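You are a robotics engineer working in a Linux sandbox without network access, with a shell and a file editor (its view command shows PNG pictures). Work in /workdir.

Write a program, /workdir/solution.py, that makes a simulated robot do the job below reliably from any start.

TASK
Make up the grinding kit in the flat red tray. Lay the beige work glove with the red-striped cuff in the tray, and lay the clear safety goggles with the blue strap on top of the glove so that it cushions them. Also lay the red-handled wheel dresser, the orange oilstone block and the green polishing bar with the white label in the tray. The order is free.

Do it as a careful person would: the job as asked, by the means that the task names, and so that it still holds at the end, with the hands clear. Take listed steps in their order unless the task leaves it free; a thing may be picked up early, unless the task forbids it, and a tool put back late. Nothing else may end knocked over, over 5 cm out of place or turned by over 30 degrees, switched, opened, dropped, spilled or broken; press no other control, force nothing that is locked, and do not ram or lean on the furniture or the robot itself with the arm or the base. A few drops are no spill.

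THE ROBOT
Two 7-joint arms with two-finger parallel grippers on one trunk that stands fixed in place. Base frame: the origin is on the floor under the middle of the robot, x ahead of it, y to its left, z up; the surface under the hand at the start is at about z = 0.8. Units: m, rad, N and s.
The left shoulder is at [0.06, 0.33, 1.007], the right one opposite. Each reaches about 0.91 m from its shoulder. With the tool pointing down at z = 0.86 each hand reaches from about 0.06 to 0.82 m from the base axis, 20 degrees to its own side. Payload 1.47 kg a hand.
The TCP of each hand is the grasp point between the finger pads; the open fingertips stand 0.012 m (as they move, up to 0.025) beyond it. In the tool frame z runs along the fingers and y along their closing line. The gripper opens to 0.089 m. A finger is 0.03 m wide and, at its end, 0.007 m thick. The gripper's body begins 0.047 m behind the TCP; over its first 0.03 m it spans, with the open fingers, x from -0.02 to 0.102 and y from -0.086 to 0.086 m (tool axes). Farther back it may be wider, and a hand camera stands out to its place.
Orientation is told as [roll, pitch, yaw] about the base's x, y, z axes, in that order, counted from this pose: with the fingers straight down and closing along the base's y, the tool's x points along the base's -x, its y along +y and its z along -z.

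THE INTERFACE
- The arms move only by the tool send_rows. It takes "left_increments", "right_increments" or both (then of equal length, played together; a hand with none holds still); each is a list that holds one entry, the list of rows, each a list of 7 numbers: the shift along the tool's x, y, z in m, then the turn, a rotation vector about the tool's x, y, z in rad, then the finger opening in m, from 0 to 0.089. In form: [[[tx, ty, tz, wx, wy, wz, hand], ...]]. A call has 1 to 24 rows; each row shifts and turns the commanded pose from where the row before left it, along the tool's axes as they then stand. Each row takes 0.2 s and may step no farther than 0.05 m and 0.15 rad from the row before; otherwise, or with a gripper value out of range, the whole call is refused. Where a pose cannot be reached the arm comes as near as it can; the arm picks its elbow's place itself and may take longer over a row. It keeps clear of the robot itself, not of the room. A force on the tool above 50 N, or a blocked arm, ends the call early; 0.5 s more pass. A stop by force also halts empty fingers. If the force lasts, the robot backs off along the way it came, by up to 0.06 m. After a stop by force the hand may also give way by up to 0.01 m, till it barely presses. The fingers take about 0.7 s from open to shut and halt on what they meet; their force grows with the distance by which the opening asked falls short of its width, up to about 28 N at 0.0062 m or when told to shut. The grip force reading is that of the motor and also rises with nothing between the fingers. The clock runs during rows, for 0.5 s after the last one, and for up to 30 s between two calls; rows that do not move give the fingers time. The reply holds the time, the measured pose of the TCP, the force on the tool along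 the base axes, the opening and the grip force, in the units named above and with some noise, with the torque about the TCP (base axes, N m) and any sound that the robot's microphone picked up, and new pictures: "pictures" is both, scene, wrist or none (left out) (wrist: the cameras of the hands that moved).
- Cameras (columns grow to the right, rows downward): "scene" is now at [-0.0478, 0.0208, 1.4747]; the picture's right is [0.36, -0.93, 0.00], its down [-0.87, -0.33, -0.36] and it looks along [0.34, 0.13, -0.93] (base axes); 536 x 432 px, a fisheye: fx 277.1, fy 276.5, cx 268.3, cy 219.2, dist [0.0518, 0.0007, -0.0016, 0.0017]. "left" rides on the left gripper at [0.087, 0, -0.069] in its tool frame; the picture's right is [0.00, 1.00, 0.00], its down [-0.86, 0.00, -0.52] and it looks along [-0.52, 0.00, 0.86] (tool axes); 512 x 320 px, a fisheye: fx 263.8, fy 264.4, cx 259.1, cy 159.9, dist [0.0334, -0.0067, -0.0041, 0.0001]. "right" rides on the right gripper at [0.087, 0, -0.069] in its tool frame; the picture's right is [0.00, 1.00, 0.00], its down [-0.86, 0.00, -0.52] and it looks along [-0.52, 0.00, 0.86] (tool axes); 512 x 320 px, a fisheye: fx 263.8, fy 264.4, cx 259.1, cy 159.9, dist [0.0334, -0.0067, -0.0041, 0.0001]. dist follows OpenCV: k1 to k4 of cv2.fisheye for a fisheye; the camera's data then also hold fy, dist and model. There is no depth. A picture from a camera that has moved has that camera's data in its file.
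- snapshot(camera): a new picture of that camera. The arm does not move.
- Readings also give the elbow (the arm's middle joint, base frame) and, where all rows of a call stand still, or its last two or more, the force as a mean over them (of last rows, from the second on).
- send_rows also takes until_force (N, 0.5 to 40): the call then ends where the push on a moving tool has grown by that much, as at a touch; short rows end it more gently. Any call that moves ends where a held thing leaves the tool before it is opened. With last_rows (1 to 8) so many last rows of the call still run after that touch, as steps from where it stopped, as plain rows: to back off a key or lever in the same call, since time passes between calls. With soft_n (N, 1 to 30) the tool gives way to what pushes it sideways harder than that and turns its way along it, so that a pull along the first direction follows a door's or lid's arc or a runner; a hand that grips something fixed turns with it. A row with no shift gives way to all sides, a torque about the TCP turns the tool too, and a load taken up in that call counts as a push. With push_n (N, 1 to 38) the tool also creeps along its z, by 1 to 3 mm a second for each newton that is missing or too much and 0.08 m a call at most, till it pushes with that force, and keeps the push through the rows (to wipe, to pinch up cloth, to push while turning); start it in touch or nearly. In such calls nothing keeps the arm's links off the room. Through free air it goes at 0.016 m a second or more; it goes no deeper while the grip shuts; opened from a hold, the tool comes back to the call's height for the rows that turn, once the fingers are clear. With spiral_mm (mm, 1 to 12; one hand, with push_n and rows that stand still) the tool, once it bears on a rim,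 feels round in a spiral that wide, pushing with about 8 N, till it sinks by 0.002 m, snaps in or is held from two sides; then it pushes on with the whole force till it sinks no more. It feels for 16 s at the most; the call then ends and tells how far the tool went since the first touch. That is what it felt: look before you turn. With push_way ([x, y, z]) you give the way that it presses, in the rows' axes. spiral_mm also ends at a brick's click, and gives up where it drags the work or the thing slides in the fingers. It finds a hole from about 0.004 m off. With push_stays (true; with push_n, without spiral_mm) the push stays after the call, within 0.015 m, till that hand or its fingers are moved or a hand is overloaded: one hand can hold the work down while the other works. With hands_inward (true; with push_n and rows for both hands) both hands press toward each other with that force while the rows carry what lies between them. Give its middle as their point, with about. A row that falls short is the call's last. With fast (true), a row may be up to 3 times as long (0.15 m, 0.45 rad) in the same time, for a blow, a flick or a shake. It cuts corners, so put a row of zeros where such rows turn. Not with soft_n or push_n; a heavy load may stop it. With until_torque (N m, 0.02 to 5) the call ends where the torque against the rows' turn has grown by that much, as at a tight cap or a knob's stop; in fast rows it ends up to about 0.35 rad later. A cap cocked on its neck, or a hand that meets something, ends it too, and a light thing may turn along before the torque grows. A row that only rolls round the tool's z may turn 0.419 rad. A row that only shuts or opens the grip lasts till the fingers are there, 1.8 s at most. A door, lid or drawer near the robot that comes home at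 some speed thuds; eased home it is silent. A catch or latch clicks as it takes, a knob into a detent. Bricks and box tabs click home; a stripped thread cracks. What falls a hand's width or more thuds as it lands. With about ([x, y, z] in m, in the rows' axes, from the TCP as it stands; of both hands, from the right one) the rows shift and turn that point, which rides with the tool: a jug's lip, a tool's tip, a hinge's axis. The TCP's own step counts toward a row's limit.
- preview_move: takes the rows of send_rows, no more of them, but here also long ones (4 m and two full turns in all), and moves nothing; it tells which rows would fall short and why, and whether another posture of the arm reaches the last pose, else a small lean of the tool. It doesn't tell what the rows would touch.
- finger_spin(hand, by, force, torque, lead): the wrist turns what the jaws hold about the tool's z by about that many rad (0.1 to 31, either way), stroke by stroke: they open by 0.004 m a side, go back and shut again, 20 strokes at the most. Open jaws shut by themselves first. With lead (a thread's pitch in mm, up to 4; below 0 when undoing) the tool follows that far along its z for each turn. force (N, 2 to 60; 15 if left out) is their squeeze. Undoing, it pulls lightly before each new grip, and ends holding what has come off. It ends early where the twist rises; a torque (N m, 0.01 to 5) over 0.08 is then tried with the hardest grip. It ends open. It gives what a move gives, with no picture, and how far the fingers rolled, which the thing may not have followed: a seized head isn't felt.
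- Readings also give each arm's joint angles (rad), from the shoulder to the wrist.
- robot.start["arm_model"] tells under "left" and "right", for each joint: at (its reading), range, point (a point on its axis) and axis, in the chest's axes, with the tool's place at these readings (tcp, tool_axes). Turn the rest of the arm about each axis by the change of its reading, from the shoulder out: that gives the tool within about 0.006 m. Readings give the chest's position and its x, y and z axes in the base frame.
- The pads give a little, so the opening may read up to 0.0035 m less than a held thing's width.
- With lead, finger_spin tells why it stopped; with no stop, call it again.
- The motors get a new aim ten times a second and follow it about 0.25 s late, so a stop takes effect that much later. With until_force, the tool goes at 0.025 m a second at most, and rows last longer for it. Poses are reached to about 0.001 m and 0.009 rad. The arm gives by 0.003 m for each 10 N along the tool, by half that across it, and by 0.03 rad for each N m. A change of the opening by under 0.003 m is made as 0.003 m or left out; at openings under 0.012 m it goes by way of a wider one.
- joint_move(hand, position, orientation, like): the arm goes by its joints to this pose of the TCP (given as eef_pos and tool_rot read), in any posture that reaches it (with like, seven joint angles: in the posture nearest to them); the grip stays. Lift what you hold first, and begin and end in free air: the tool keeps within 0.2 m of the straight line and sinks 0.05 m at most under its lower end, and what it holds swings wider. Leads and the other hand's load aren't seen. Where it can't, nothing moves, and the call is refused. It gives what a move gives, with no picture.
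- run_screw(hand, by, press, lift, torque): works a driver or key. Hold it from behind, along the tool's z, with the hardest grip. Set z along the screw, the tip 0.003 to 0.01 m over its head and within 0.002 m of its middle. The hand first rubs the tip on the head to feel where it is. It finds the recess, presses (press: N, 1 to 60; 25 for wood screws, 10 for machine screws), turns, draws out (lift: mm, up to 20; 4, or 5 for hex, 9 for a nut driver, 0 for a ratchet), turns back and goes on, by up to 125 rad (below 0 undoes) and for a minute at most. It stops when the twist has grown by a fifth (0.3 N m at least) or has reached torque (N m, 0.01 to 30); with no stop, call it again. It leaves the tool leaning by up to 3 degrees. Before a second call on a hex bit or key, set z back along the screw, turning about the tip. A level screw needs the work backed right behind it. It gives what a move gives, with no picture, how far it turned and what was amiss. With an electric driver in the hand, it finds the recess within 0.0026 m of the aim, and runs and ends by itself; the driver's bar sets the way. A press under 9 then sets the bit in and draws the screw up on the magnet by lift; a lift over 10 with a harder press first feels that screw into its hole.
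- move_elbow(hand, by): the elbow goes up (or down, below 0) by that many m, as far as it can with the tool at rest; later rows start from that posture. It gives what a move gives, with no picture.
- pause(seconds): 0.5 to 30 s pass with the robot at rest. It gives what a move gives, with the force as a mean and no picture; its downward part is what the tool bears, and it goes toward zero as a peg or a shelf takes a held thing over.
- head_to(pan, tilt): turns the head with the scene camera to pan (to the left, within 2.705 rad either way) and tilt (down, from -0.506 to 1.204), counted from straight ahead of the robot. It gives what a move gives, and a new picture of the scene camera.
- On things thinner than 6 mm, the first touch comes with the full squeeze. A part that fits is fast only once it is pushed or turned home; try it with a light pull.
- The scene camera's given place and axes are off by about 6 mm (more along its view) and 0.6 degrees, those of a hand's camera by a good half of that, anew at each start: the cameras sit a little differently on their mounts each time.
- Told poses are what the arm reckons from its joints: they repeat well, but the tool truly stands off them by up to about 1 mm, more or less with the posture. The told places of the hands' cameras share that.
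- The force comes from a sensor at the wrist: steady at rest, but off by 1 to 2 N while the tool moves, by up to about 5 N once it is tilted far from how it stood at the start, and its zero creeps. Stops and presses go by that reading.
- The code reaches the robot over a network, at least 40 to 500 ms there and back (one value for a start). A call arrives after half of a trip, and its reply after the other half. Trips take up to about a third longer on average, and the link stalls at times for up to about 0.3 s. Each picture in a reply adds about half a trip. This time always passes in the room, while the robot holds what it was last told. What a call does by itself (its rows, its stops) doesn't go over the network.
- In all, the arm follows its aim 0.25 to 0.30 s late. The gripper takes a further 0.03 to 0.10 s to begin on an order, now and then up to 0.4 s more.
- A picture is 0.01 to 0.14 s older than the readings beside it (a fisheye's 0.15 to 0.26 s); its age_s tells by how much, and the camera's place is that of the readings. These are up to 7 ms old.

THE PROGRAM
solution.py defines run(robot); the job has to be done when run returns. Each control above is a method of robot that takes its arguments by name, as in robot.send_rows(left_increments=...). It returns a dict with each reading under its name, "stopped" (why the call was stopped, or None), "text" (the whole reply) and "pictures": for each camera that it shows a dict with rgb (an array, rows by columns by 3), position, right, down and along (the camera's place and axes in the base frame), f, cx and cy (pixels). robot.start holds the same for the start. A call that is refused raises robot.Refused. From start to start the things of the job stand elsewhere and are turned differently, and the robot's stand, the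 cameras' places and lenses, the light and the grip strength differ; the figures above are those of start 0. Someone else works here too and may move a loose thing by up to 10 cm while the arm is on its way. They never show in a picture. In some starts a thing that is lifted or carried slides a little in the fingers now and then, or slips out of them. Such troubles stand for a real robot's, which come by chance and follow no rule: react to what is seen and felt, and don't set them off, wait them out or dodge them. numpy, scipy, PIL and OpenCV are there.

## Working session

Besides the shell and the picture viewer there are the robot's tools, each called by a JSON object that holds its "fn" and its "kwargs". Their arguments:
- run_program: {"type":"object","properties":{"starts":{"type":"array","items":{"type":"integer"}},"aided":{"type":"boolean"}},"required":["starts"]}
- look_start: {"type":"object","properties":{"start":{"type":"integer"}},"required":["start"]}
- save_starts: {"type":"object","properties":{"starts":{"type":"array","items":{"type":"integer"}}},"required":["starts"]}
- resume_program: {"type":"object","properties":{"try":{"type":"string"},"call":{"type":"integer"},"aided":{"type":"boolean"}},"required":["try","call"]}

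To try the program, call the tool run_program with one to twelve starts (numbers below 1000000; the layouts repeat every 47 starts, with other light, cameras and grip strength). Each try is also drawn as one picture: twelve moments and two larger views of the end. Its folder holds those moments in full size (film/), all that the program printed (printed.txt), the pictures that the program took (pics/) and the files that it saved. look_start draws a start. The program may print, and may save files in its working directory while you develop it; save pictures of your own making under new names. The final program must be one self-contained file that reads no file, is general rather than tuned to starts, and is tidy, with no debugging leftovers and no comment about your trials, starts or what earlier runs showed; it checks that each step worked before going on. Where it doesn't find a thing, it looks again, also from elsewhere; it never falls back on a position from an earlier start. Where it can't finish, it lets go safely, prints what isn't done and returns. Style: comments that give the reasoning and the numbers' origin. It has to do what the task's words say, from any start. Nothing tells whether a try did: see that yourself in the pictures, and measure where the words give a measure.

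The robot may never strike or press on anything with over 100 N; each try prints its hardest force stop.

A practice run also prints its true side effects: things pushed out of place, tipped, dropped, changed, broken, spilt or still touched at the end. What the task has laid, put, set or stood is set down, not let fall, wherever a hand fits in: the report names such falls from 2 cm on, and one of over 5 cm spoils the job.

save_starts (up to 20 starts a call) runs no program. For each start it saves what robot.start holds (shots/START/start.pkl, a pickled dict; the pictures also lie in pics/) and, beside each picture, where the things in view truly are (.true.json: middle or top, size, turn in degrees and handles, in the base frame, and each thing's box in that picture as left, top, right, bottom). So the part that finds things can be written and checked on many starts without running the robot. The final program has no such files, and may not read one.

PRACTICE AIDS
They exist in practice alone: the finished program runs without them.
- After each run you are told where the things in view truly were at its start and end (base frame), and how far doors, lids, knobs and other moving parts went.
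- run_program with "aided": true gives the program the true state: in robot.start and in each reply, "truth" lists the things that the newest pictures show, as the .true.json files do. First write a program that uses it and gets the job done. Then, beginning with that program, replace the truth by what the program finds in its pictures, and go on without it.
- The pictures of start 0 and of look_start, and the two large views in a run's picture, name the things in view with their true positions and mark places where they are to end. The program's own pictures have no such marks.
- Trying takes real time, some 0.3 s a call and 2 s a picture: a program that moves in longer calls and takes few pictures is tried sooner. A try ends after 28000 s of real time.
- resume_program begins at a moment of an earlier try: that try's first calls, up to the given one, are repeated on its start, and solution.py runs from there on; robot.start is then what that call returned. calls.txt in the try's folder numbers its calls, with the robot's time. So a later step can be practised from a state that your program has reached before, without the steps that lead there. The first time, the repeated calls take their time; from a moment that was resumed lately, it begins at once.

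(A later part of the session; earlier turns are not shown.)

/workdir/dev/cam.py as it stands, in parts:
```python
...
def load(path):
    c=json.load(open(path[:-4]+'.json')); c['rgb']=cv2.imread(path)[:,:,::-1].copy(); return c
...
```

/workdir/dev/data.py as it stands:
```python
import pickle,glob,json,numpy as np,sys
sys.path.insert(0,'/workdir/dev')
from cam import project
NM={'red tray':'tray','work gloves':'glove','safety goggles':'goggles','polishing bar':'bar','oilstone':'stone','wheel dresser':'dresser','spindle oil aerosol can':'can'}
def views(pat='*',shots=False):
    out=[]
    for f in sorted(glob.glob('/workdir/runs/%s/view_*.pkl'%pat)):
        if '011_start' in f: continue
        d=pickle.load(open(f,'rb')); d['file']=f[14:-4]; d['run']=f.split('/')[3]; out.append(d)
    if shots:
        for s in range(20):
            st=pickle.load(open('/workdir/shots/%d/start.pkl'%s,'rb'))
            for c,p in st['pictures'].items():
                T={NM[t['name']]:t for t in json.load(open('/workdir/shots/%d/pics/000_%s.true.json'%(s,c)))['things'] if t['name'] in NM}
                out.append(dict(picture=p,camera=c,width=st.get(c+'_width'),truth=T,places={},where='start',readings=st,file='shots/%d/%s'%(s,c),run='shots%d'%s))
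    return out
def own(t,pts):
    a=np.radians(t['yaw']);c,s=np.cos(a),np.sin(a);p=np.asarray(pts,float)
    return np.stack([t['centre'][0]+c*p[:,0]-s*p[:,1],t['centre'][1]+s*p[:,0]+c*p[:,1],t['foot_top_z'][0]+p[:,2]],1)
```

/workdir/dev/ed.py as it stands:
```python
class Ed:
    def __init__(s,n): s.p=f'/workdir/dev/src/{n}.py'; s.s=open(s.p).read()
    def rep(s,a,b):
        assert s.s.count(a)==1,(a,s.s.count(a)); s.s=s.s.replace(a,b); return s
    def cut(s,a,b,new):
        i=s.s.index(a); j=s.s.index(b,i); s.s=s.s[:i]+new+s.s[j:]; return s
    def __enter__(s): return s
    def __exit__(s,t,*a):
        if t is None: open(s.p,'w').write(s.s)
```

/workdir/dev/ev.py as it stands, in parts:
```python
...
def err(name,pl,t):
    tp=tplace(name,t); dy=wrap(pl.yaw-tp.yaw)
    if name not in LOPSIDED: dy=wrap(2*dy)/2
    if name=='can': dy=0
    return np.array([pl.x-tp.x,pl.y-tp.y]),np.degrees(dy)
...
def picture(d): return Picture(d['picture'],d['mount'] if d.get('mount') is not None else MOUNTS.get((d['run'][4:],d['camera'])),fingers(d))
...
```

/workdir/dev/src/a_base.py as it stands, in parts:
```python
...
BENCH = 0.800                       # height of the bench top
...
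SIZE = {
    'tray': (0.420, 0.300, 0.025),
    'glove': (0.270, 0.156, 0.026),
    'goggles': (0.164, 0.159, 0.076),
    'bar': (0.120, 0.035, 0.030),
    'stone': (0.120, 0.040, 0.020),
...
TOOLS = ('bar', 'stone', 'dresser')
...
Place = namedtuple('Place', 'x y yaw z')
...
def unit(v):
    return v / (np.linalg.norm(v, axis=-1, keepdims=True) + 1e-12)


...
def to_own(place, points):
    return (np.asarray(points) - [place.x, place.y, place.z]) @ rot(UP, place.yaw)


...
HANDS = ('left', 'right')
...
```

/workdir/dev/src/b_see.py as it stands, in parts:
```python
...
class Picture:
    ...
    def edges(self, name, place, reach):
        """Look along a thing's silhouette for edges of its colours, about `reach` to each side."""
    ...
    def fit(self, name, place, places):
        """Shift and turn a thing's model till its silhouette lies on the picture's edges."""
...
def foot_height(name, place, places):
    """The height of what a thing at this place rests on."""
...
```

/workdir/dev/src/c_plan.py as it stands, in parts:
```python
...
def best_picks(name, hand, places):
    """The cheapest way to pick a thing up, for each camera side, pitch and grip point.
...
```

```bash
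cd /workdir/dev; python3 - <<'E'
from ed import Ed
with Ed('b_see') as e:
    e.rep('''    def fit(self, name, place, places):
        """Shift and turn a thing's model till its silhouette lies on the picture's edges."""
        for reach in np.geomspace(0.016, 0.002, 10):
            place = place._replace(z=foot_height(name, place, places))
''','''    def fit(self, name, place, places, lift=0.0):
        """Shift and turn a thing's model till its silhouette lies on the picture's edges.

        lift: how far above what is under its middle the thing is taken to lie.
        """
        for reach in np.geomspace(0.016, 0.002, 10):
            place = place._replace(z=foot_height(name, place, places) + lift)
''')
E
cat > t18.py <<'E'
from ev import *
import glob,pickle,itertools
rows=[]
for f in sorted(glob.glob('/workdir/runs/030_*/view_*.pkl')):
    if 'scene' in f: continue
    d=pickle.load(open(f,'rb')); d['run']=f.split('/')[3]
    if not d['where'].startswith(('view<inspect','approach')): continue
    P={k:Place(*v[:4]) for k,v in d['places'].items()}
    pic=None
    for name in TOOLS+('goggles',):
        t=d['truth'].get(name)
        if not t: continue
        p=d['picture']; ray=np.array([*t['centre'][:2],0.81])-p['position']
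        if np.linalg.norm(ray)>0.33 or unit(ray)@p['along']<0.93: continue
        pic=pic or picture(d)
        g=Place(*t['centre'][:2],np.radians(t['yaw']),0.8)
        fs=[pic.fit(name,g,P,l) for l in (-0.024,-0.012,0,0.012,0.024)]
        rows.append((name,f[18:-4],d['where'][:8],t['tilt'],t['foot_top_z'],fs[2].place.z,[s.match for s in fs],[np.linalg.norm(err(name,s.place,t)[0])*1e3 for s in fs],fs[2].shown))
pickle.dump(rows,open('/tmp/lift.pkl','wb'))
E
timeout 570 python3 t18.py; python3 - <<'E'
import pickle,numpy as np
rows=pickle.load(open('/tmp/lift.pkl','rb')); print(len(rows))
np.set_printoptions(precision=2,suppress=True,linewidth=200)
for name in ('bar','stone','dresser','goggles'):
  for wh in ('view<ins','approach'):
    R=[r for r in rows if r[0]==name and r[2]==wh and r[3]<3 and abs(r[4][0]-r[5])<0.006]
    if not R: continue
    m=np.array([r[6] for r in R]); print(name,wh,len(R),'match at 0',np.percentile(m[:,2],[0,5,50]),'gain',np.percentile(m[:,3:].max(1)-m[:,2],[50,95,100]),'gain low',np.percentile(m[:,:2].max(1)-m[:,2],[50,95,100]))
last=None
for r in rows:
    if r[3]>=3 or abs(r[4][0]-r[5])>=0.006:
        k=(r[0],r[1][:7],r[2],r[3])
        if k!=last: print(r[0],r[1],r[2][:4],'t%d'%r[3],r[4],'%.3f'%r[5],np.array(r[6]),np.array(r[7]).round().astype(int))
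        last=k
E
```

```text
591
bar view<ins 71 match at 0 [0.63 0.71 0.88] gain [-0.07 -0.04  0.04] gain low [0.05 0.09 0.19]
bar approach 38 match at 0 [0.7  0.71 0.89] gain [-0.08 -0.04 -0.01] gain low [-0.01  0.08  0.1 ]
stone view<ins 63 match at 0 [0.79 0.79 0.82] gain [-0.1  -0.06 -0.02] gain low [-0.  0.  0.]
stone approach 55 match at 0 [0.31 0.46 0.76] gain [-0.17 -0.02  0.17] gain low [-0.12  0.16  0.25]
dresser view<ins 19 match at 0 [0.79 0.82 0.94] gain [-0.09 -0.03 -0.02] gain low [-0.03  0.05  0.1 ]
dresser approach 15 match at 0 [0.42 0.72 0.91] gain [-0.08 -0.01  0.03] gain low [-0.06  0.02  0.02]
goggles view<ins 39 match at 0 [0.76 0.76 0.78] gain [-0.32 -0.23 -0.21] gain low [-0.09 -0.06 -0.04]
goggles approach 14 match at 0 [0.81 0.84 0.91] gain [-0.25 -0.2  -0.19] gain low [-0.23 -0.12 -0.1 ]
dresser start12/view_180_left view t180 [0.803, 0.826] 0.802 [0.91 0.96 0.94 0.83 0.74] [20 12  6  7 14]
dresser start12/view_183_left appr t180 [0.803, 0.826] 0.802 [0.9  0.93 0.93 0.9  0.84] [22 11  5  9 18]
bar start13/view_184_left view t15 [0.8, 0.861] 0.800 [0.35 0.88 0.98 0.78 0.76] [22 16  9  6  2]
bar start13/view_187_left appr t15 [0.8, 0.861] 0.800 [0.59 0.53 0.92 0.76 0.77] [14 10  3  2  4]
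bar start13/view_190_left view t15 [0.8, 0.861] 0.800 [0.66 0.98 0.98 0.78 0.83] [15  9  4  2  3]
bar start13/view_193_left appr t15 [0.8, 0.861] 0.800 [0.51 0.76 0.95 0.81 0.71] [8 9 3 2 2]
stone start13/view_331_right view t12 [0.8, 0.845] 0.800 [0.63 0.9  1.   0.96 0.79] [5 2 1 2 6]
stone start13/view_334_right appr t12 [0.8, 0.845] 0.800 [0.19 0.63 0.83 0.92 0.51] [8 5 2 3 7]
dresser start13/view_358_left view t10 [0.798, 0.827] 0.800 [0.88 0.94 0.95 0.82 0.81] [16  6  1 11 20]
dresser start13/view_368_right appr t10 [0.798, 0.827] 0.800 [0.82 0.83 0.88 0.77 0.66] [14 12  4  4  6]
dresser start13/view_378_right view t28 [0.797, 0.869] 0.802 [0.73 0.74 0.75 0.7  0.6 ] [32 15  6 11 18]
dresser start13/view_385_left appr t23 [0.798, 0.866] 0.802 [0.56 0.66 0.84 0.91 0.79] [17 12  4  4  4]
dresser start13/view_402_right view t15 [0.799, 0.831] 0.828 [0.91 1.   0.79 0.69 0.58] [14  6 23 33  6]
dresser start13/view_405_right appr t15 [0.799, 0.831] 0.802 [0.91 0.97 0.82 0.67 0.62] [19  6  3  4  5]
dresser start13/view_408_right view t15 [0.799, 0.831] 0.828 [0.93 0.99 0.79 0.61 0.58] [17  7 26  7 10]
dresser start13/view_411_right appr t15 [0.799, 0.831] 0.802 [0.91 0.96 0.83 0.67 0.61] [19  6  4  4  5]
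dresser start13/view_418_right view t15 [0.799, 0.831] 0.828 [0.94 0.99 0.79 0.61 0.58] [16  7 27  7 10]
dresser start13/view_424_right appr t15 [0.799, 0.831] 0.802 [0.9  0.96 0.84 0.67 0.61] [19  6  4  4  5]
dresser start13/view_427_right view t15 [0.799, 0.831] 0.828 [0.94 0.99 0.77 0.61 0.58] [16  7 27  7 10]
dresser start13/view_430_right appr t15 [0.799, 0.831] 0.802 [0.9  0.97 0.85 0.67 0.62] [19  6  3  4  5]
dresser start13/view_437_right view t15 [0.799, 0.831] 0.828 [0.93 0.99 0.78 0.61 0.58] [16  7 27  7 10]
dresser start13/view_443_right appr t15 [0.799, 0.831] 0.802 [0.91 0.97 0.85 0.67 0.61] [20  6  4  4  5]
dresser start13/view_446_right view t15 [0.799, 0.831] 0.828 [0.94 0.99 0.79 0.61 0.58] [16  7 27  7 10]
dresser start13/view_449_right appr t15 [0.799, 0.831] 0.802 [0.91 0.97 0.85 0.67 0.61] [20  6  3  4  4]
dresser start13/view_456_right view t15 [0.799, 0.831] 0.828 [0.93 0.98 0.78 0.61 0.58] [16  7 27  7 10]
dresser start13/view_462_right appr t15 [0.799, 0.831] 0.802 [0.9  0.97 0.86 0.67 0.61] [20  6  3  4  5]
dresser start13/view_465_right view t15 [0.799, 0.831] 0.828 [0.93 0.98 0.77 0.61 0.58] [16  7 27  7  9]
dresser start13/view_468_right appr t15 [0.799, 0.831] 0.802 [0.91 0.97 0.85 0.67 0.61] [20  6  3  4  5]
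dresser start13/view_475_right view t15 [0.799, 0.831] 0.828 [0.95 0.97 0.75 0.61 0.58] [16  8 26  6  9]
bar start14/view_130_right view t5 [0.821, 0.86] 0.800 [0.19 0.86 0.93 1.   1.  ] [32 24 16  9  2]
bar start14/view_134_right appr t5 [0.821, 0.86] 0.800 [0.58 0.78 0.89 1.   0.87] [8 7 6 7 3]
bar start14/view_137_right view t5 [0.821, 0.86] 0.800 [0.88 0.85 0.89 1.   0.92] [15 13 13  8  2]
bar start14/view_140_right appr t5 [0.821, 0.86] 0.800 [0.71 0.77 1.   1.   0.83] [ 2 24 14  6  2]
dresser start14/view_231_right view t15 [0.796, 0.828] 0.800 [0.9  0.99 0.86 0.84 0.76] [16  9  2 11 21]
dresser start14/view_234_right appr t15 [0.796, 0.828] 0.800 [0.9  0.94 0.88 0.84 0.75] [16  6  3 11 20]
bar start15/view_127_right view t90 [0.803, 0.838] 0.802 [0.72 0.54 0.65 0.4  0.21] [14  8  3  3  5]
bar start15/view_130_right appr t90 [0.803, 0.838] 0.802 [0.89 0.81 1.   0.76 0.14] [7 6 4 2 1]
stone start15/view_157_right view t0 [0.825, 0.845] 0.802 [0.18 0.83 0.75 0.99 1.  ] [20 15  9  4  1]
stone start15/view_160_right appr t0 [0.825, 0.845] 0.802 [0.3  0.12 0.67 0.84 1.  ] [11  8  6  4  0]
bar start15/view_235_right appr t90 [0.803, 0.838] 0.802 [0.29 0.64 0.69 0.58 0.52] [ 5 25  8  9 27]
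goggles start16/view_249_left view t38 [0.785, 0.955] 0.828 [0.16 0.2  0.17 0.19 0.19] [42  6 21 17 14]
bar start17/view_128_left view t90 [0.8, 0.835] 0.800 [0.78 0.83 1.   0.93 0.7 ] [2 2 2 2 3]
bar start17/view_134_left appr t90 [0.8, 0.835] 0.800 [0.89 0.89 1.   0.85 0.21] [6 4 4 1 3]
dresser start17/view_192_right view t116 [0.791, 0.842] 0.800 [0.75 0.82 0.82 0.68 0.66] [19 13  7  2  5]
dresser start17/view_202_right view t168 [0.797, 0.827] 0.800 [0.88 0.94 0.9  0.79 0.74] [23 11  4 11 22]
dresser start17/view_205_right appr t168 [0.797, 0.827] 0.800 [0.88 0.89 0.89 0.82 0.79] [28 14  5 14 25]
bar start18/view_101_left view t17 [0.8, 0.859] 0.800 [0.35 0.91 0.95 0.79 0.76] [16 13  7  2  4]
bar start18/view_104_left appr t17 [0.8, 0.859] 0.800 [0.69 0.8  1.   0.82 0.74] [5 7 4 2 5]
dresser start18/view_171_left view t37 [0.795, 0.841] 0.802 [0.85 0.91 0.91 0.79 0.74] [12  6  2  6 14]
goggles start18/view_196_left view t21 [0.785, 0.929] 0.800 [0.29 0.3  0.3  0.34 0.36] [28 24 18 20 11]
goggles start18/view_210_left appr t21 [0.785, 0.929] 0.800 [0.34 0.45 0.41 0.34 0.38] [33 27 21 11  7]
goggles start18/view_213_left view t21 [0.785, 0.929] 0.802 [0.48 0.34 0.38 0.39 0.42] [24 16  9  9  6]
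goggles start18/view_216_left appr t21 [0.785, 0.929] 0.800 [0.29 0.46 0.43 0.36 0.45] [22 29 21 12  4]
goggles start18/view_219_left view t21 [0.785, 0.929] 0.802 [0.46 0.33 0.34 0.36 0.4 ] [26 17 10 10  7]
goggles start18/view_222_left appr t21 [0.785, 0.929] 0.800 [0.28 0.46 0.47 0.34 0.44] [22 29 21 12  5]
bar start19/view_144_right view t18 [0.8, 0.868] 0.800 [0.77 0.97 1.   0.94 0.79] [11  8  5  4  2]
bar start19/view_151_left appr t18 [0.8, 0.868] 0.800 [0.18 0.41 0.83 1.   0.76] [5 3 1 1 2]
stone start19/view_181_right view t13 [0.8, 0.847] 0.800 [0.55 0.78 0.87 1.   1.  ] [5 4 4 5 0]
stone start19/view_184_right appr t13 [0.8, 0.847] 0.800 [0.19 0.53 0.76 0.88 1.  ] [7 5 3 2 1]
dresser start19/view_213_right view t4 [0.822, 0.856] 0.802 [0.59 0.81 0.88 0.9  0.94] [10  9  8  6  6]
dresser start19/view_217_right appr t4 [0.822, 0.856] 0.802 [0.34 0.81 0.92 0.94 0.96] [11 26 16  7  5]
dresser start19/view_220_right view t4 [0.822, 0.856] 0.802 [0.54 0.87 0.94 0.99 0.95] [12 27 17  8  6]
dresser start19/view_224_right appr t4 [0.822, 0.856] 0.802 [0.35 0.59 0.81 0.88 0.99] [4 5 5 5 5]
dresser start19/view_227_right view t4 [0.822, 0.856] 0.802 [0.63 0.79 0.88 0.91 0.97] [13 11  9  7  6]
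dresser start19/view_231_right appr t4 [0.822, 0.856] 0.802 [0.27 0.79 0.92 0.94 0.95] [ 9 26 16  7  5]
dresser start19/view_234_right view t4 [0.822, 0.856] 0.802 [0.53 0.88 0.93 0.98 0.95] [12 28 18  8  6]
dresser start19/view_238_right appr t4 [0.822, 0.856] 0.802 [0.3  0.59 0.82 0.88 0.99] [4 4 5 5 5]
dresser start19/view_242_right view t4 [0.822, 0.856] 0.802 [0.61 0.8  0.89 0.9  0.97] [16 12 10  8  6]
dresser start19/view_246_right appr t4 [0.822, 0.856] 0.802 [0.28 0.78 0.91 0.94 0.95] [10 26 16  7  5]
dresser start19/view_249_right view t4 [0.822, 0.856] 0.802 [0.57 0.88 0.94 0.99 0.95] [13 28 18  8  6]
dresser start19/view_253_right appr t4 [0.822, 0.856] 0.802 [0.31 0.6  0.82 0.88 0.99] [3 4 5 5 5]
dresser start19/view_256_right view t4 [0.822, 0.856] 0.802 [0.65 0.82 0.87 0.87 0.97] [15 11  9  8  6]
dresser start19/view_260_right appr t4 [0.822, 0.856] 0.802 [0.3  0.82 0.93 0.94 0.95] [ 9 26 16  7  5]
dresser start19/view_263_right view t4 [0.822, 0.856] 0.802 [0.54 0.88 0.93 0.99 0.95] [13 28 18  8  6]
dresser start19/view_267_right appr t4 [0.822, 0.856] 0.802 [0.33 0.6  0.77 0.88 1.  ] [4 4 5 5 5]
dresser start19/view_271_right view t4 [0.822, 0.856] 0.802 [0.61 0.77 0.88 0.9  0.97] [14 12  9  7  6]
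dresser start19/view_275_right appr t4 [0.822, 0.856] 0.802 [0.37 0.8  0.91 0.94 0.95] [ 9 26 16  7  5]
dresser start19/view_278_right view t4 [0.822, 0.856] 0.802 [0.54 0.89 0.94 0.99 0.95] [13 28 17  8  6]
dresser start19/view_282_right appr t4 [0.822, 0.856] 0.802 [0.3  0.6  0.82 0.88 1.  ] [4 4 5 5 5]
dresser start19/view_285_right view t4 [0.822, 0.856] 0.802 [0.6  0.75 0.81 0.86 0.96] [15 13 10  8  6]
dresser start19/view_289_right appr t4 [0.822, 0.856] 0.802 [0.33 0.82 0.92 0.94 0.95] [ 9 27 17  7  5]
dresser start19/view_292_right view t4 [0.822, 0.856] 0.802 [0.55 0.87 0.93 0.98 0.95] [12 28 17  8  5]
dresser start19/view_296_right appr t4 [0.822, 0.856] 0.802 [0.32 0.57 0.77 0.88 1.  ] [4 5 6 5 5]
dresser start19/view_300_right view t4 [0.822, 0.856] 0.802 [0.66 0.82 0.87 0.88 0.97] [14 12  9  8  6]
dresser start19/view_304_right appr t4 [0.822, 0.856] 0.802 [0.34 0.8  0.91 0.94 0.95] [ 9 26 16  7  5]
dresser start19/view_307_right view t4 [0.822, 0.856] 0.802 [0.52 0.88 0.92 0.99 0.95] [13 28 18  8  5]
dresser start19/view_311_right appr t4 [0.822, 0.856] 0.802 [0.32 0.58 0.82 0.88 1.  ] [4 4 5 5 5]
dresser start19/view_314_right view t4 [0.822, 0.856] 0.802 [0.65 0.78 0.88 0.86 0.97] [15 13  9  8  6]
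dresser start19/view_318_right appr t4 [0.822, 0.856] 0.802 [0.3  0.79 0.92 0.94 0.95] [10 26 16  7  5]
dresser start19/view_321_right view t4 [0.822, 0.856] 0.802 [0.54 0.87 0.93 0.99 0.94] [12 28 17  8  6]
dresser start19/view_325_right appr t4 [0.822, 0.856] 0.802 [0.31 0.6  0.82 0.88 1.  ] [4 4 5 5 5]
dresser start19/view_329_right view t4 [0.822, 0.856] 0.802 [0.67 0.8  0.88 0.89 0.97] [14 12  9  7  6]
dresser start19/view_333_right appr t4 [0.822, 0.856] 0.802 [0.28 0.83 0.91 0.94 0.95] [ 9 26 17  7  5]
dresser start19/view_336_right view t4 [0.822, 0.856] 0.802 [0.54 0.87 0.93 0.98 0.95] [12 28 17  8  6]
dresser start19/view_340_right appr t4 [0.822, 0.856] 0.802 [0.33 0.59 0.82 0.88 0.99] [4 4 5 5 5]
dresser start19/view_343_right view t4 [0.822, 0.856] 0.802 [0.63 0.78 0.86 0.86 0.97] [15 13  9  8  6]
dresser start19/view_347_right appr t4 [0.822, 0.856] 0.802 [0.29 0.81 0.92 0.94 0.95] [ 9 26 17  7  5]
dresser start19/view_350_right view t4 [0.822, 0.856] 0.802 [0.54 0.86 0.93 0.98 0.95] [12 28 17  8  6]
dresser start19/view_354_right appr t4 [0.822, 0.856] 0.802 [0.3  0.57 0.79 0.88 0.98] [4 4 5 5 5]
dresser start19/view_358_right view t4 [0.822, 0.856] 0.802 [0.67 0.82 0.88 0.89 0.97] [13 11  9  7  6]
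dresser start19/view_362_right appr t4 [0.822, 0.856] 0.802 [0.37 0.79 0.92 0.94 0.95] [10 26 16  7  5]
dresser start19/view_365_right view t4 [0.822, 0.856] 0.802 [0.53 0.86 0.93 0.99 0.94] [12 28 17  8  6]
dresser start19/view_369_right appr t4 [0.822, 0.856] 0.802 [0.33 0.63 0.84 0.89 1.  ] [4 5 5 5 5]
dresser start19/view_372_right view t4 [0.822, 0.856] 0.802 [0.71 0.81 0.87 0.9  0.97] [13 11  9  7  6]
dresser start19/view_376_right appr t4 [0.822, 0.856] 0.802 [0.26 0.8  0.91 0.94 0.95] [ 9 26 16  7  5]
dresser start19/view_379_right view t4 [0.822, 0.856] 0.802 [0.55 0.88 0.94 0.98 0.95] [12 28 17  7  6]
dresser start19/view_383_right appr t4 [0.822, 0.856] 0.802 [0.32 0.59 0.8  0.88 0.98] [4 5 5 5 5]
dresser start19/view_387_right view t4 [0.822, 0.856] 0.802 [0.63 0.77 0.87 0.86 0.97] [14 13  9  8  6]
dresser start19/view_391_right appr t4 [0.822, 0.856] 0.802 [0.36 0.8  0.92 0.94 0.95] [ 9 27 17  7  5]
dresser start19/view_394_right view t4 [0.822, 0.856] 0.802 [0.52 0.87 0.93 0.99 0.95] [12 28 17  8  5]
dresser start19/view_398_right appr t4 [0.822, 0.856] 0.802 [0.29 0.6  0.82 0.88 0.98] [4 4 5 5 5]
dresser start19/view_401_right view t4 [0.822, 0.856] 0.802 [0.63 0.78 0.87 0.89 0.96] [16 13  9  7  6]
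dresser start19/view_405_right appr t4 [0.822, 0.856] 0.802 [0.22 0.81 0.91 0.94 0.96] [ 9 26 16  7  5]
dresser start19/view_408_right view t4 [0.822, 0.856] 0.802 [0.56 0.87 0.94 0.99 0.94] [13 28 17  8  6]
dresser start19/view_412_right appr t4 [0.822, 0.856] 0.802 [0.29 0.6  0.83 0.88 1.  ] [4 4 5 5 5]
dresser start19/view_416_right view t4 [0.822, 0.856] 0.802 [0.68 0.78 0.86 0.87 0.97] [13 12  9  7  6]
dresser start19/view_420_right appr t4 [0.822, 0.856] 0.802 [0.26 0.78 0.91 0.94 0.95] [ 9 26 16  7  5]
dresser start19/view_423_right view t4 [0.822, 0.856] 0.802 [0.55 0.88 0.94 0.99 0.95] [13 28 17  8  6]
dresser start19/view_427_right appr t4 [0.822, 0.856] 0.802 [0.29 0.61 0.82 0.88 0.94] [4 4 5 5 5]
dresser start19/view_430_right view t4 [0.822, 0.856] 0.802 [0.65 0.78 0.87 0.87 0.96] [15 13  9  8  6]
dresser start19/view_434_right appr t4 [0.822, 0.856] 0.802 [0.31 0.81 0.92 0.94 0.95] [ 9 26 16  7  5]
dresser start19/view_437_right view t4 [0.822, 0.856] 0.802 [0.55 0.87 0.93 0.99 0.94] [12 28 17  8  6]
dresser start19/view_441_right appr t4 [0.822, 0.856] 0.802 [0.39 0.64 0.79 0.9  1.  ] [5 6 6 6 5]
dresser start19/view_445_right view t4 [0.822, 0.856] 0.802 [0.7  0.81 0.87 0.87 0.97] [14 12  9  8  6]
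dresser start19/view_449_right appr t4 [0.822, 0.856] 0.802 [0.31 0.81 0.91 0.94 0.95] [10 26 16  7  5]
dresser start19/view_452_right view t4 [0.822, 0.856] 0.802 [0.54 0.85 0.94 0.99 0.95] [12 28 17  8  6]
dresser start19/view_456_right appr t4 [0.822, 0.856] 0.802 [0.31 0.59 0.83 0.88 1.  ] [4 4 5 5 5]
dresser start19/view_459_right view t4 [0.822, 0.856] 0.802 [0.68 0.8  0.88 0.89 0.97] [14 12 10  7  6]
dresser start19/view_463_right appr t4 [0.822, 0.856] 0.802 [0.24 0.79 0.92 0.94 0.95] [ 9 26 16  7  5]
dresser start19/view_466_right view t4 [0.822, 0.856] 0.802 [0.54 0.88 0.94 0.99 0.94] [12 28 17  7  6]
dresser start19/view_470_right appr t4 [0.822, 0.856] 0.802 [0.34 0.6  0.79 0.88 1.  ] [4 5 5 5 5]
goggles start19/view_490_left view t13 [0.795, 0.915] 0.800 [0.35 0.37 0.37 0.3  0.2 ] [10  6  3  1 16]
goggles start19/view_507_right appr t13 [0.795, 0.915] 0.800 [0.29 0.46 0.4  0.35 0.35] [ 5  3  6 14 22]
goggles start19/view_510_right view t13 [0.795, 0.915] 0.800 [0.34 0.46 0.45 0.44 0.52] [12 21 13 10 13]
goggles start19/view_513_right appr t13 [0.795, 0.915] 0.800 [0.32 0.43 0.41 0.41 0.42] [ 9  4  7 14 21]
goggles start19/view_516_right view t13 [0.795, 0.915] 0.800 [0.43 0.49 0.5  0.49 0.57] [ 7 22 15  9 12]
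goggles start19/view_519_right appr t13 [0.795, 0.915] 0.800 [0.33 0.42 0.38 0.42 0.43] [10  4  7 13 21]
goggles start19/view_523_right view t13 [0.795, 0.915] 0.800 [0.43 0.5  0.51 0.5  0.58] [ 6 23 15  9 12]
goggles start19/view_526_right appr t13 [0.795, 0.915] 0.800 [0.33 0.43 0.4  0.4  0.44] [ 9  4  8 14 22]
goggles start19/view_529_right view t13 [0.795, 0.915] 0.800 [0.42 0.49 0.5  0.5  0.57] [ 6 22 15  9 12]
goggles start19/view_532_right appr t13 [0.795, 0.915] 0.800 [0.33 0.43 0.41 0.41 0.45] [ 9  4  7 14 22]
goggles start19/view_536_right view t13 [0.795, 0.914] 0.800 [0.44 0.49 0.51 0.51 0.59] [ 5 22 14  8 11]
goggles start19/view_539_right appr t13 [0.795, 0.914] 0.800 [0.32 0.42 0.38 0.4  0.45] [10  4  7 13 21]
goggles start19/view_542_right view t13 [0.795, 0.914] 0.800 [0.45 0.5  0.51 0.5  0.59] [ 6 22 14  8 11]
goggles start19/view_545_right appr t13 [0.795, 0.914] 0.800 [0.32 0.43 0.39 0.41 0.43] [ 9  4  7 13 21]
goggles start19/view_549_right view t13 [0.795, 0.914] 0.800 [0.44 0.51 0.51 0.51 0.59] [ 6 22 14  8 11]
goggles start19/view_552_right appr t13 [0.795, 0.914] 0.800 [0.32 0.43 0.41 0.4  0.43] [10  4  7 13 21]
goggles start19/view_555_right view t13 [0.795, 0.914] 0.800 [0.42 0.5  0.5  0.51 0.59] [ 6 22 14  8 11]
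goggles start19/view_558_right appr t13 [0.795, 0.914] 0.800 [0.33 0.44 0.41 0.42 0.44] [10  4  7 13 21]
goggles start19/view_562_right view t13 [0.795, 0.914] 0.800 [0.42 0.5  0.49 0.51 0.59] [ 5 22 14  8 11]
goggles start19/view_565_right appr t13 [0.795, 0.914] 0.800 [0.33 0.43 0.4  0.42 0.44] [11  4  7 13 21]
goggles start19/view_568_right view t13 [0.795, 0.914] 0.800 [0.44 0.5  0.5  0.51 0.59] [ 5 22 14  8 11]
goggles start19/view_571_right appr t13 [0.795, 0.914] 0.800 [0.33 0.43 0.4  0.39 0.46] [ 9  4  7 13 21]
goggles start19/view_575_right view t13 [0.795, 0.914] 0.800 [0.39 0.51 0.5  0.51 0.57] [ 6 22 14  8 12]
goggles start19/view_578_right appr t13 [0.795, 0.914] 0.800 [0.33 0.44 0.4  0.39 0.44] [ 9  3  6 13 21]
goggles start19/view_581_right view t13 [0.795, 0.914] 0.800 [0.44 0.5  0.51 0.51 0.59] [ 5 22 14  8 11]
goggles start19/view_584_right appr t13 [0.795, 0.914] 0.800 [0.32 0.44 0.4  0.39 0.44] [10  4  7 13 21]
goggles start19/view_588_right view t13 [0.795, 0.914] 0.800 [0.41 0.5  0.52 0.51 0.6 ] [ 5 22 14  7 11]
goggles start19/view_591_right appr t13 [0.795, 0.914] 0.800 [0.32 0.41 0.4  0.41 0.46] [ 9  4  7 13 21]
goggles start19/view_594_right view t13 [0.795, 0.914] 0.800 [0.43 0.51 0.5  0.51 0.59] [ 5 22 14  8 11]
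goggles start19/view_597_right appr t13 [0.795, 0.914] 0.800 [0.33 0.44 0.4  0.4  0.43] [ 9  4  6 13 21]
goggles start19/view_601_right view t13 [0.795, 0.914] 0.800 [0.44 0.51 0.53 0.51 0.6 ] [ 6 22 15  8 11]
goggles start19/view_604_right appr t13 [0.795, 0.914] 0.800 [0.33 0.44 0.4  0.39 0.42] [10  4  7 13 21]
goggles start19/view_607_right view t13 [0.795, 0.914] 0.800 [0.43 0.51 0.51 0.52 0.6 ] [ 6 23 15  8 11]
goggles start19/view_610_right appr t13 [0.795, 0.914] 0.800 [0.32 0.42 0.39 0.42 0.44] [11  5  7 13 20]
goggles start19/view_614_right view t13 [0.795, 0.914] 0.800 [0.44 0.5  0.53 0.52 0.61] [ 6 22 14  8 12]
goggles start19/view_617_right appr t13 [0.795, 0.914] 0.800 [0.32 0.44 0.4  0.37 0.43] [ 9  4  7 13 21]
goggles start19/view_620_right view t13 [0.795, 0.914] 0.800 [0.44 0.49 0.52 0.53 0.6 ] [ 6 22 14  8 11]
goggles start19/view_623_right appr t13 [0.795, 0.914] 0.800 [0.32 0.45 0.41 0.4  0.45] [10  4  7 13 21]
stone start48/view_296_right view t12 [0.803, 0.849] 0.802 [0.75 0.98 0.97 0.84 0.8 ] [18 11  3  8 19]
stone start48/view_300_right appr t12 [0.803, 0.849] 0.802 [0.21 0.61 0.78 0.88 1.  ] [11  8  6  5  1]
bar start49/view_078_left view t14 [0.8, 0.86] 0.800 [0.63 0.89 0.91 0.99 0.85] [14  9  4  1  5]
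bar start49/view_082_left appr t14 [0.8, 0.86] 0.800 [0.63 0.91 1.   0.73 0.74] [9 9 4 2 2]
bar start49/view_085_left view t14 [0.8, 0.86] 0.800 [0.84 0.99 1.   0.82 0.83] [18 12  7  4  3]
bar start49/view_088_left appr t14 [0.8, 0.86] 0.800 [0.41 0.84 0.95 0.81 0.7 ] [10 11  5  5  4]
stone start49/view_118_right view t16 [0.803, 0.856] 0.802 [0.71 0.89 0.82 0.77 0.73] [16 11  7  7  4]
stone start49/view_121_right appr t16 [0.803, 0.856] 0.802 [0.24 0.57 0.93 0.68 0.76] [1 4 1 2 3]
dresser start49/view_152_right appr t3 [0.8, 0.825] 0.800 [0.93 1.   1.   0.81 0.95] [14  7  6 11  7]
dresser start49/view_155_right view t3 [0.8, 0.825] 0.800 [0.83 0.89 0.87 0.78 0.82] [23 10  6  8 15]
dresser start49/view_161_right appr t3 [0.8, 0.825] 0.800 [0.81 0.8  0.78 0.74 0.76] [26 10  6 11 27]
dresser start49/view_164_right view t3 [0.8, 0.825] 0.800 [0.83 0.93 0.89 0.75 0.65] [15  8  6 13  7]
dresser start49/view_167_right appr t3 [0.8, 0.825] 0.800 [0.81 0.8  0.79 0.8  0.84] [26 11  6 13 28]
goggles start49/view_197_left view t67 [0.789, 0.969] 0.800 [0.21 0.25 0.33 0.36 0.2 ] [30 28 25 22  8]
bar start52/view_139_left view t90 [0.8, 0.835] 0.800 [0.89 0.79 1.   0.95 0.72] [4 7 3 2 5]
bar start52/view_142_left appr t90 [0.8, 0.835] 0.800 [0.89 0.89 1.   0.85 0.18] [3 3 5 1 2]
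dresser start52/view_204_right view t90 [0.794, 0.837] 0.800 [0.81 0.77 0.72 0.7  0.69] [25 15 14 11  9]
dresser start52/view_218_right view t168 [0.797, 0.827] 0.800 [0.83 0.9  0.89 0.87 0.81] [14 10  3  3  1]
dresser start52/view_221_right appr t168 [0.797, 0.827] 0.800 [0.83 0.86 0.86 0.8  0.64] [13 11  3  2  2]
goggles start52/view_250_left view t9 [0.816, 0.921] 0.802 [0.28 0.29 0.33 0.42 0.52] [10  7  4  3  3]
goggles start52/view_256_left appr t9 [0.816, 0.921] 0.802 [0.32 0.34 0.37 0.43 0.62] [17 15  4  4  2]
goggles start52/view_259_left view t9 [0.816, 0.921] 0.828 [0.46 0.48 0.59 0.38 0.42] [25 17  9  4  3]
goggles start52/view_262_left appr t9 [0.816, 0.921] 0.828 [0.31 0.34 0.43 0.41 0.6 ] [18 16  4  4  2]
dresser start55/view_194_right view t3 [0.829, 0.859] 0.802 [0.52 0.74 0.79 0.83 0.86] [24 20 15 11  9]
dresser start55/view_198_right appr t3 [0.829, 0.859] 0.802 [0.06 0.2  0.74 0.88 0.92] [ 3  2  2 17  4]
dresser start55/view_201_right view t3 [0.829, 0.859] 0.802 [0.53 0.71 0.9  0.9  0.94] [14 32 24 10  3]
dresser start55/view_205_right appr t3 [0.829, 0.859] 0.802 [0.4  0.51 0.8  0.82 0.83] [ 9 14 20 15 10]
dresser start55/view_208_right view t3 [0.829, 0.859] 0.802 [0.64 0.77 0.8  0.84 0.91] [25 22 16 13 10]
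dresser start55/view_212_right appr t3 [0.829, 0.859] 0.802 [0.06 0.29 0.75 0.87 0.92] [ 3  2  2 17  4]
dresser start55/view_215_right view t3 [0.829, 0.859] 0.802 [0.54 0.66 0.89 0.91 0.97] [14 32 24 11  3]
dresser start55/view_219_right appr t3 [0.829, 0.859] 0.802 [0.39 0.54 0.78 0.82 0.83] [ 7 13 20 15 10]
dresser start55/view_223_right view t3 [0.829, 0.859] 0.802 [0.73 0.79 0.83 0.84 0.92] [27 23 18 13 10]
dresser start55/view_227_right appr t3 [0.829, 0.859] 0.802 [0.06 0.3  0.75 0.86 0.93] [ 4  3  3 17  4]
dresser start55/view_230_right view t3 [0.829, 0.859] 0.802 [0.53 0.64 0.9  0.9  0.96] [14 32 24 12  3]
dresser start55/view_234_right appr t3 [0.829, 0.859] 0.802 [0.29 0.47 0.73 0.8  0.84] [14 14 19 14  9]
dresser start55/view_237_right view t3 [0.829, 0.859] 0.802 [0.65 0.76 0.83 0.84 0.92] [26 22 17 13 10]
dresser start55/view_241_right appr t3 [0.829, 0.859] 0.802 [0.06 0.23 0.75 0.87 0.93] [ 3  3  2 17  4]
dresser start55/view_244_right view t3 [0.829, 0.859] 0.802 [0.56 0.64 0.89 0.9  0.96] [14 31 24 11  3]
dresser start55/view_248_right appr t3 [0.829, 0.859] 0.802 [0.37 0.44 0.79 0.82 0.83] [ 8 14 21 15 10]
dresser start55/view_252_right view t3 [0.829, 0.859] 0.802 [0.72 0.79 0.84 0.83 0.92] [27 23 17 13 10]
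dresser start55/view_256_right appr t3 [0.829, 0.859] 0.802 [0.06 0.29 0.75 0.85 0.91] [ 3  3  3 17  4]
dresser start55/view_259_right view t3 [0.829, 0.859] 0.802 [0.52 0.67 0.9  0.9  0.95] [14 32 24 11  3]
dresser start55/view_263_right appr t3 [0.829, 0.859] 0.802 [0.49 0.53 0.77 0.8  0.83] [ 9 14 20 14 10]
dresser start55/view_266_right view t3 [0.829, 0.859] 0.802 [0.66 0.78 0.84 0.84 0.92] [26 22 17 13 10]
dresser start55/view_270_right appr t3 [0.829, 0.859] 0.802 [0.06 0.36 0.75 0.87 0.92] [ 3  3  3 16  4]
dresser start55/view_273_right view t3 [0.829, 0.859] 0.802 [0.52 0.68 0.89 0.9  0.96] [14 32 24 11  3]
dresser start55/view_277_right appr t3 [0.829, 0.859] 0.802 [0.2  0.27 0.75 0.83 0.81] [ 3  4 12 19 14]
dresser start55/view_281_right view t3 [0.829, 0.859] 0.802 [0.72 0.77 0.82 0.82 0.88] [26 22 17 13 10]
dresser start55/view_285_right appr t3 [0.829, 0.859] 0.802 [0.06 0.23 0.74 0.88 0.94] [ 4  3  3 18  4]
dresser start55/view_288_right view t3 [0.829, 0.859] 0.802 [0.52 0.69 0.9  0.9  0.95] [14 32 24 11  3]
dresser start55/view_292_right appr t3 [0.829, 0.859] 0.802 [0.35 0.5  0.79 0.81 0.82] [ 8 14 21 15 11]
dresser start55/view_295_right view t3 [0.829, 0.859] 0.802 [0.73 0.78 0.83 0.84 0.92] [27 22 17 12 10]
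dresser start55/view_299_right appr t3 [0.829, 0.859] 0.802 [0.06 0.24 0.76 0.87 0.93] [ 4  3  3 17  4]
dresser start55/view_302_right view t3 [0.829, 0.859] 0.802 [0.54 0.72 0.9  0.91 0.96] [14 33 24 10  3]
dresser start55/view_306_right appr t3 [0.829, 0.859] 0.802 [0.5  0.37 0.78 0.84 0.83] [ 7 18 20 15 10]
dresser start55/view_310_right view t3 [0.829, 0.859] 0.802 [0.66 0.78 0.83 0.84 0.91] [26 21 17 13 10]
dresser start55/view_314_right appr t3 [0.829, 0.859] 0.802 [0.06 0.23 0.75 0.86 0.92] [ 3  3  2 17  4]
dresser start55/view_317_right view t3 [0.829, 0.859] 0.802 [0.52 0.72 0.9  0.92 0.96] [14 32 24 11  3]
dresser start55/view_321_right appr t3 [0.829, 0.859] 0.802 [0.41 0.53 0.78 0.81 0.83] [10 14 20 15 10]
dresser start55/view_324_right view t3 [0.829, 0.859] 0.802 [0.65 0.75 0.81 0.84 0.92] [25 22 17 13 10]
dresser start55/view_328_right appr t3 [0.829, 0.859] 0.802 [0.06 0.29 0.74 0.86 0.91] [ 3  3  2 17  4]
dresser start55/view_331_right view t3 [0.829, 0.859] 0.802 [0.53 0.68 0.9  0.91 0.96] [14 33 24 11  3]
dresser start55/view_335_right appr t3 [0.829, 0.859] 0.802 [0.36 0.48 0.71 0.82 0.85] [14 13 18 14  9]
dresser start55/view_339_right view t3 [0.829, 0.859] 0.802 [0.7  0.8  0.83 0.83 0.91] [28 23 18 14 10]
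dresser start55/view_343_right appr t3 [0.829, 0.859] 0.802 [0.06 0.49 0.88 0.89 0.95] [ 3  2 24 13  3]
dresser start55/view_346_right view t3 [0.829, 0.859] 0.802 [0.55 0.65 0.89 0.9  0.96] [14 28 24 11  3]
dresser start55/view_350_right appr t3 [0.829, 0.859] 0.802 [0.34 0.58 0.76 0.83 0.84] [11 15 20 15  9]
dresser start55/view_353_right view t3 [0.829, 0.859] 0.802 [0.64 0.78 0.82 0.85 0.91] [26 22 17 13 10]
dresser start55/view_357_right appr t3 [0.829, 0.859] 0.802 [0.06 0.28 0.74 0.87 0.93] [ 3  3  2 17  4]
dresser start55/view_360_right view t3 [0.829, 0.859] 0.802 [0.54 0.69 0.9  0.9  0.96] [14 32 24 11  3]
dresser start55/view_364_right appr t3 [0.829, 0.859] 0.802 [0.25 0.48 0.71 0.83 0.84] [14 14 19 14  9]
dresser start55/view_368_right view t3 [0.829, 0.859] 0.802 [0.7  0.79 0.84 0.85 0.92] [27 23 17 13 10]
dresser start55/view_372_right appr t3 [0.829, 0.859] 0.802 [0.06 0.26 0.74 0.87 0.92] [ 4  3  3 17  4]
dresser start55/view_375_right view t3 [0.829, 0.859] 0.802 [0.54 0.63 0.9  0.91 0.96] [14 28 24 11  3]
dresser start55/view_379_right appr t3 [0.829, 0.859] 0.802 [0.42 0.54 0.77 0.83 0.83] [ 8 14 20 15  9]
dresser start55/view_382_right view t3 [0.829, 0.859] 0.802 [0.72 0.8  0.83 0.84 0.92] [27 23 18 13 10]
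dresser start55/view_386_right appr t3 [0.829, 0.859] 0.802 [0.06 0.44 0.88 0.89 0.94] [ 3  2 25 13  3]
dresser start55/view_389_right view t3 [0.829, 0.859] 0.802 [0.53 0.62 0.91 0.9  0.96] [14 32 24 11  3]
dresser start55/view_393_right appr t3 [0.829, 0.859] 0.802 [0.41 0.54 0.73 0.81 0.83] [ 9 14 19 14  9]
dresser start55/view_397_right view t3 [0.829, 0.859] 0.802 [0.67 0.78 0.83 0.84 0.92] [27 22 17 13 10]
dresser start55/view_401_right appr t3 [0.829, 0.859] 0.802 [0.06 0.29 0.74 0.86 0.92] [ 4  3  3 17  4]
dresser start55/view_404_right view t3 [0.829, 0.859] 0.802 [0.55 0.64 0.91 0.91 0.96] [14 30 24 11  3]
dresser start55/view_408_right appr t3 [0.829, 0.859] 0.802 [0.45 0.57 0.78 0.81 0.83] [ 9 14 21 15 10]
dresser start55/view_411_right view t3 [0.829, 0.859] 0.802 [0.64 0.77 0.84 0.84 0.91] [25 22 17 13 10]
dresser start55/view_415_right appr t3 [0.829, 0.859] 0.802 [0.06 0.28 0.75 0.87 0.91] [ 3  3  2 17  4]
dresser start55/view_418_right view t3 [0.829, 0.859] 0.802 [0.5  0.7  0.91 0.91 0.96] [14 32 24 11  3]
dresser start55/view_422_right appr t3 [0.829, 0.859] 0.802 [0.49 0.58 0.81 0.84 0.83] [ 7 13 20 15 10]
dresser start55/view_426_right view t3 [0.829, 0.859] 0.802 [0.63 0.78 0.84 0.84 0.91] [26 22 17 13 10]
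dresser start55/view_430_right appr t3 [0.829, 0.859] 0.802 [0.06 0.24 0.75 0.86 0.92] [ 4  3  3 17  4]
dresser start55/view_433_right view t3 [0.829, 0.859] 0.802 [0.54 0.69 0.91 0.9  0.96] [14 32 24 11  3]
dresser start55/view_437_right appr t3 [0.829, 0.859] 0.802 [0.47 0.55 0.72 0.82 0.83] [ 8 13 19 14  9]
dresser start55/view_440_right view t3 [0.829, 0.859] 0.802 [0.64 0.79 0.83 0.84 0.92] [27 22 17 13 10]
dresser start55/view_444_right appr t3 [0.829, 0.859] 0.802 [0.06 0.28 0.74 0.87 0.93] [ 4  3  3 18  4]
dresser start55/view_447_right view t3 [0.829, 0.859] 0.802 [0.55 0.64 0.9  0.91 0.97] [14 28 24 11  3]
dresser start55/view_451_right appr t3 [0.829, 0.859] 0.802 [0.4  0.44 0.76 0.82 0.83] [ 9 13 20 14  9]
```

```bash
cd /workdir/dev; cat > t19.py <<'E'
import sys,time,json,pickle,glob
src=''.join(open('/workdir/dev/src/%s.py'%n).read() for n in ('a_base','b_see','c_plan','d_job')); exec(src)
np.set_printoptions(precision=3,suppress=True,linewidth=200)
NM={'red tray':'tray','work gloves':'glove','safety goggles':'goggles','polishing bar':'bar','oilstone':'stone','wheel dresser':'dresser','spindle oil aerosol can':'can'}
def layout(s):
    T={}
    for c in ('left','right','scene'):
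        T.update({NM[t['name']]:t for t in json.load(open('/workdir/shots/%d/pics/000_%s.true.json'%(s,c)))['things'] if t['name'] in NM})
    return {k:Place(*T[k]['centre'][:2],np.radians(T[k]['yaw']),BENCH) for k in SIZE if k in T}
if __name__=='__main__':
  for s in range(20):
    P=layout(s)
    if 'goggles' not in P or 'can' not in P: print(s,list(P)); continue
    Q={k:P[k] for k in ('tray','goggles','can') if k in P}
    pk=[p for h in HANDS for p in best_picks('goggles',h,Q)]
    print(s,np.array(P['goggles'])[:3],'can own',to_own(P['goggles'],[*P['can'][:2],BENCH])[:2],len(pk),'%.1f'%min([p.cost for p in pk],default=-1))
E
python3 t19.py
```

```text
0 [ 0.667  0.585 -1.484] can own [-0.25  -0.045] 10 0.0
1 ['tray', 'glove', 'goggles', 'bar', 'stone', 'dresser']
2 ['tray', 'glove', 'goggles', 'bar', 'stone', 'dresser']
3 ['tray', 'glove', 'goggles', 'bar', 'stone', 'dresser']
4 ['tray', 'glove', 'goggles', 'bar', 'stone', 'dresser']
5 ['tray', 'glove', 'goggles', 'bar', 'stone', 'dresser']
6 ['tray', 'glove', 'goggles', 'bar', 'stone', 'dresser']
7 ['tray', 'glove', 'goggles', 'bar', 'stone', 'dresser']
8 ['tray', 'glove', 'goggles', 'bar', 'stone', 'dresser']
9 ['tray', 'glove', 'goggles', 'bar', 'stone', 'dresser']
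10 ['tray', 'glove', 'goggles', 'bar', 'stone', 'dresser']
11 ['tray', 'glove', 'goggles', 'bar', 'stone', 'dresser']
12 ['tray', 'glove', 'goggles', 'bar', 'stone', 'dresser']
13 ['tray', 'glove', 'goggles', 'bar', 'stone', 'dresser']
14 ['tray', 'glove', 'goggles', 'bar', 'stone', 'dresser']
15 ['tray', 'glove', 'goggles', 'bar', 'stone', 'dresser']
16 ['tray', 'glove', 'goggles', 'bar', 'stone', 'dresser']
17 ['tray', 'glove', 'goggles', 'bar', 'stone', 'dresser']
18 [ 0.598  0.642 -1.85 ] can own [-0.167  0.006] 10 0.1
19 ['tray', 'glove', 'goggles', 'bar', 'stone', 'dresser']
```

```bash
cd /workdir/dev; cat > t20.py <<'E'
from t19 import *
for f in sorted(glob.glob('/workdir/runs/029_*')+glob.glob('/workdir/runs/030_start1?')):
    vs=sorted(glob.glob(f+'/view_*.pkl')); 
    first=pickle.load(open(vs[8],'rb'))['places']; last=pickle.load(open(vs[-1],'rb'))['places']
    s=int(f.split('start')[1]); P=layout(s)
    if 'can' not in last: print(s,'no can'); continue
    Q={'tray':P['tray'],'goggles':P['goggles'],'can':Place(*last['can'])}
    pk=[p for h in HANDS for p in best_picks('goggles',h,Q)]
    print(s,np.array(P['goggles'])[:3],'can',np.array(first.get('can',[0,0]))[:2],np.array(last['can'])[:2],'own',to_own(P['goggles'],[*Q['can'][:2],BENCH])[:2],len(pk),'%.1f'%min([p.cost for p in pk],default=-1))
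E
python3 t20.py; grep -n "SEEN can\|PLAN goggles" ../runs/030_start12/log.txt | head -8 | cut -c1-150; ls ../runs/030_start12/ | head -5;  ls ../runs/030_start12/view* | tail -8
```

```text
0 [ 0.667  0.585 -1.484] can [0.592 0.845] [0.601 0.833] own [-0.253 -0.044] 10 0.0
1 [0.768 0.412 1.292] can [0.669 0.774] [0.669 0.774] own [0.32  0.195] 6 2.5
10 [ 0.818  0.453 -2.077] can [0.682 0.77 ] [0.682 0.77 ] own [-0.211 -0.272] 7 0.6
11 [0.672 0.591 1.204] can [0 0] [0.712 0.787] own [0.197 0.033] 7 0.3
2 [ 0.797  0.354 -0.14 ] can [0.732 0.666] [0.726 0.671] own [-0.115  0.304] 4 0.3
3 [0.477 0.438 0.401] can [0.665 0.74 ] [0.665 0.74 ] own [0.291 0.204] 11 0.0
4 [0.771 0.514 1.414] can [0.728 0.675] [0.734 0.666] own [0.144 0.061] 3 3.4
5 [ 0.814  0.489 -2.548] can [0.699 0.724] [0.692 0.718] own [-0.027 -0.258] 4 0.6
6 [0.803 0.307 0.873] can [0.599 0.715] [0.599 0.715] own [0.181 0.419] 3 2.4
7 [ 0.711  0.463 -0.733] can [0.749 0.729] [0.749 0.729] own [-0.15   0.223] 10 0.0
8 no can
9 no can
12 [0.629 0.574 3.037] can [0.645 0.669] [0.645 0.669] own [-0.006 -0.096] 0 -1.0
13 [0.742 0.511 2.967] can [0.661 0.794] [0.661 0.794] own [ 0.129 -0.265] 5 0.4
14 [ 0.76   0.349 -3.124] can [0.608 0.724] [0.611 0.713] own [ 0.142 -0.367] 4 0.2
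15 [0.791 0.447 0.314] can [0.585 0.716] [0.583 0.717] own [-0.114  0.321] 3 0.6
16 [0.786 0.561 0.14 ] can [0.653 0.737] [0.644 0.755] own [-0.114  0.212] 3 0.6
17 [ 0.776  0.507 -0.576] can [0.744 0.727] [0.743 0.724] own [-0.146  0.164] 7 0.3
18 [ 0.598  0.642 -1.85 ] can [0.614 0.752] [0.648 0.795] own [-0.161  0.006] 10 0.3
19 [0.714 0.462 0.995] can [0.528 0.716] [0.53  0.723] own [0.119 0.296] 7 0.3
10:      SEEN can 0.645 0.669 4 z0.800 shown 1.00 match 0.69 doubt 22 moved -1
246:    PLAN goggles NONE [0.629 0.572 3.    0.8  ]
250:    PLAN goggles NONE [0.631 0.576 3.027 0.8  ]
254:    PLAN goggles NONE [0.631 0.576 3.028 0.8  ]
257:    PLAN goggles NONE [0.631 0.576 3.029 0.8  ]
261:    PLAN goggles NONE [0.631 0.576 3.028 0.8  ]
264:    PLAN goggles NONE [0.631 0.576 3.027 0.8  ]
268:    PLAN goggles NONE [0.631 0.576 3.028 0.8  ]
calls.txt
film
film.png
log.txt
pics
../runs/030_start12/view_237_left.pkl
../runs/030_start12/view_240_left.pkl
../runs/030_start12/view_243_left.pkl
../runs/030_start12/view_246_left.pkl
../runs/030_start12/view_249_left.pkl
../runs/030_start12/view_252_left.pkl
../runs/030_start12/view_255_left.pkl
../runs/030_start12/view_261_scene.pkl
```

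```bash
cd /workdir/dev; cat pv.py | head -20; ls ../runs/030_start12/view* | head -2; python3 pv.py 2 030_start12/view_00 030_start12/view_237 030_start12/view_240 030_start12/view_261 2>&1 | tail -2
```

```text
import sys,pickle,glob,cv2,numpy as np
def views(pat): return [f for f in sorted(glob.glob('/workdir/runs/'+pat))]
def sheet(ims,cols,out='/workdir/dev/v/a.png'):
    h=max(i.shape[0] for i in ims);w=max(i.shape[1] for i in ims)
    M=np.zeros(((len(ims)+cols-1)//cols*h,cols*w,3),np.uint8)
    for k,i in enumerate(ims): M[k//cols*h:k//cols*h+i.shape[0],k%cols*w:k%cols*w+i.shape[1]]=i
    cv2.imwrite(out,M[:,:,::-1])
if __name__=='__main__':
    ims=[]
    for p in sys.argv[2:]:
        for f in views(p+'*.pkl'):
            d=pickle.load(open(f,'rb')); im=np.array(d['picture']['rgb']); cv2.putText(im,f[14:],(2,12),0,0.4,(255,255,0)); ims.append(im)
    sheet(ims,int(sys.argv[1]))
../runs/030_start12/view_005_scene.pkl
../runs/030_start12/view_009_right.pkl
```

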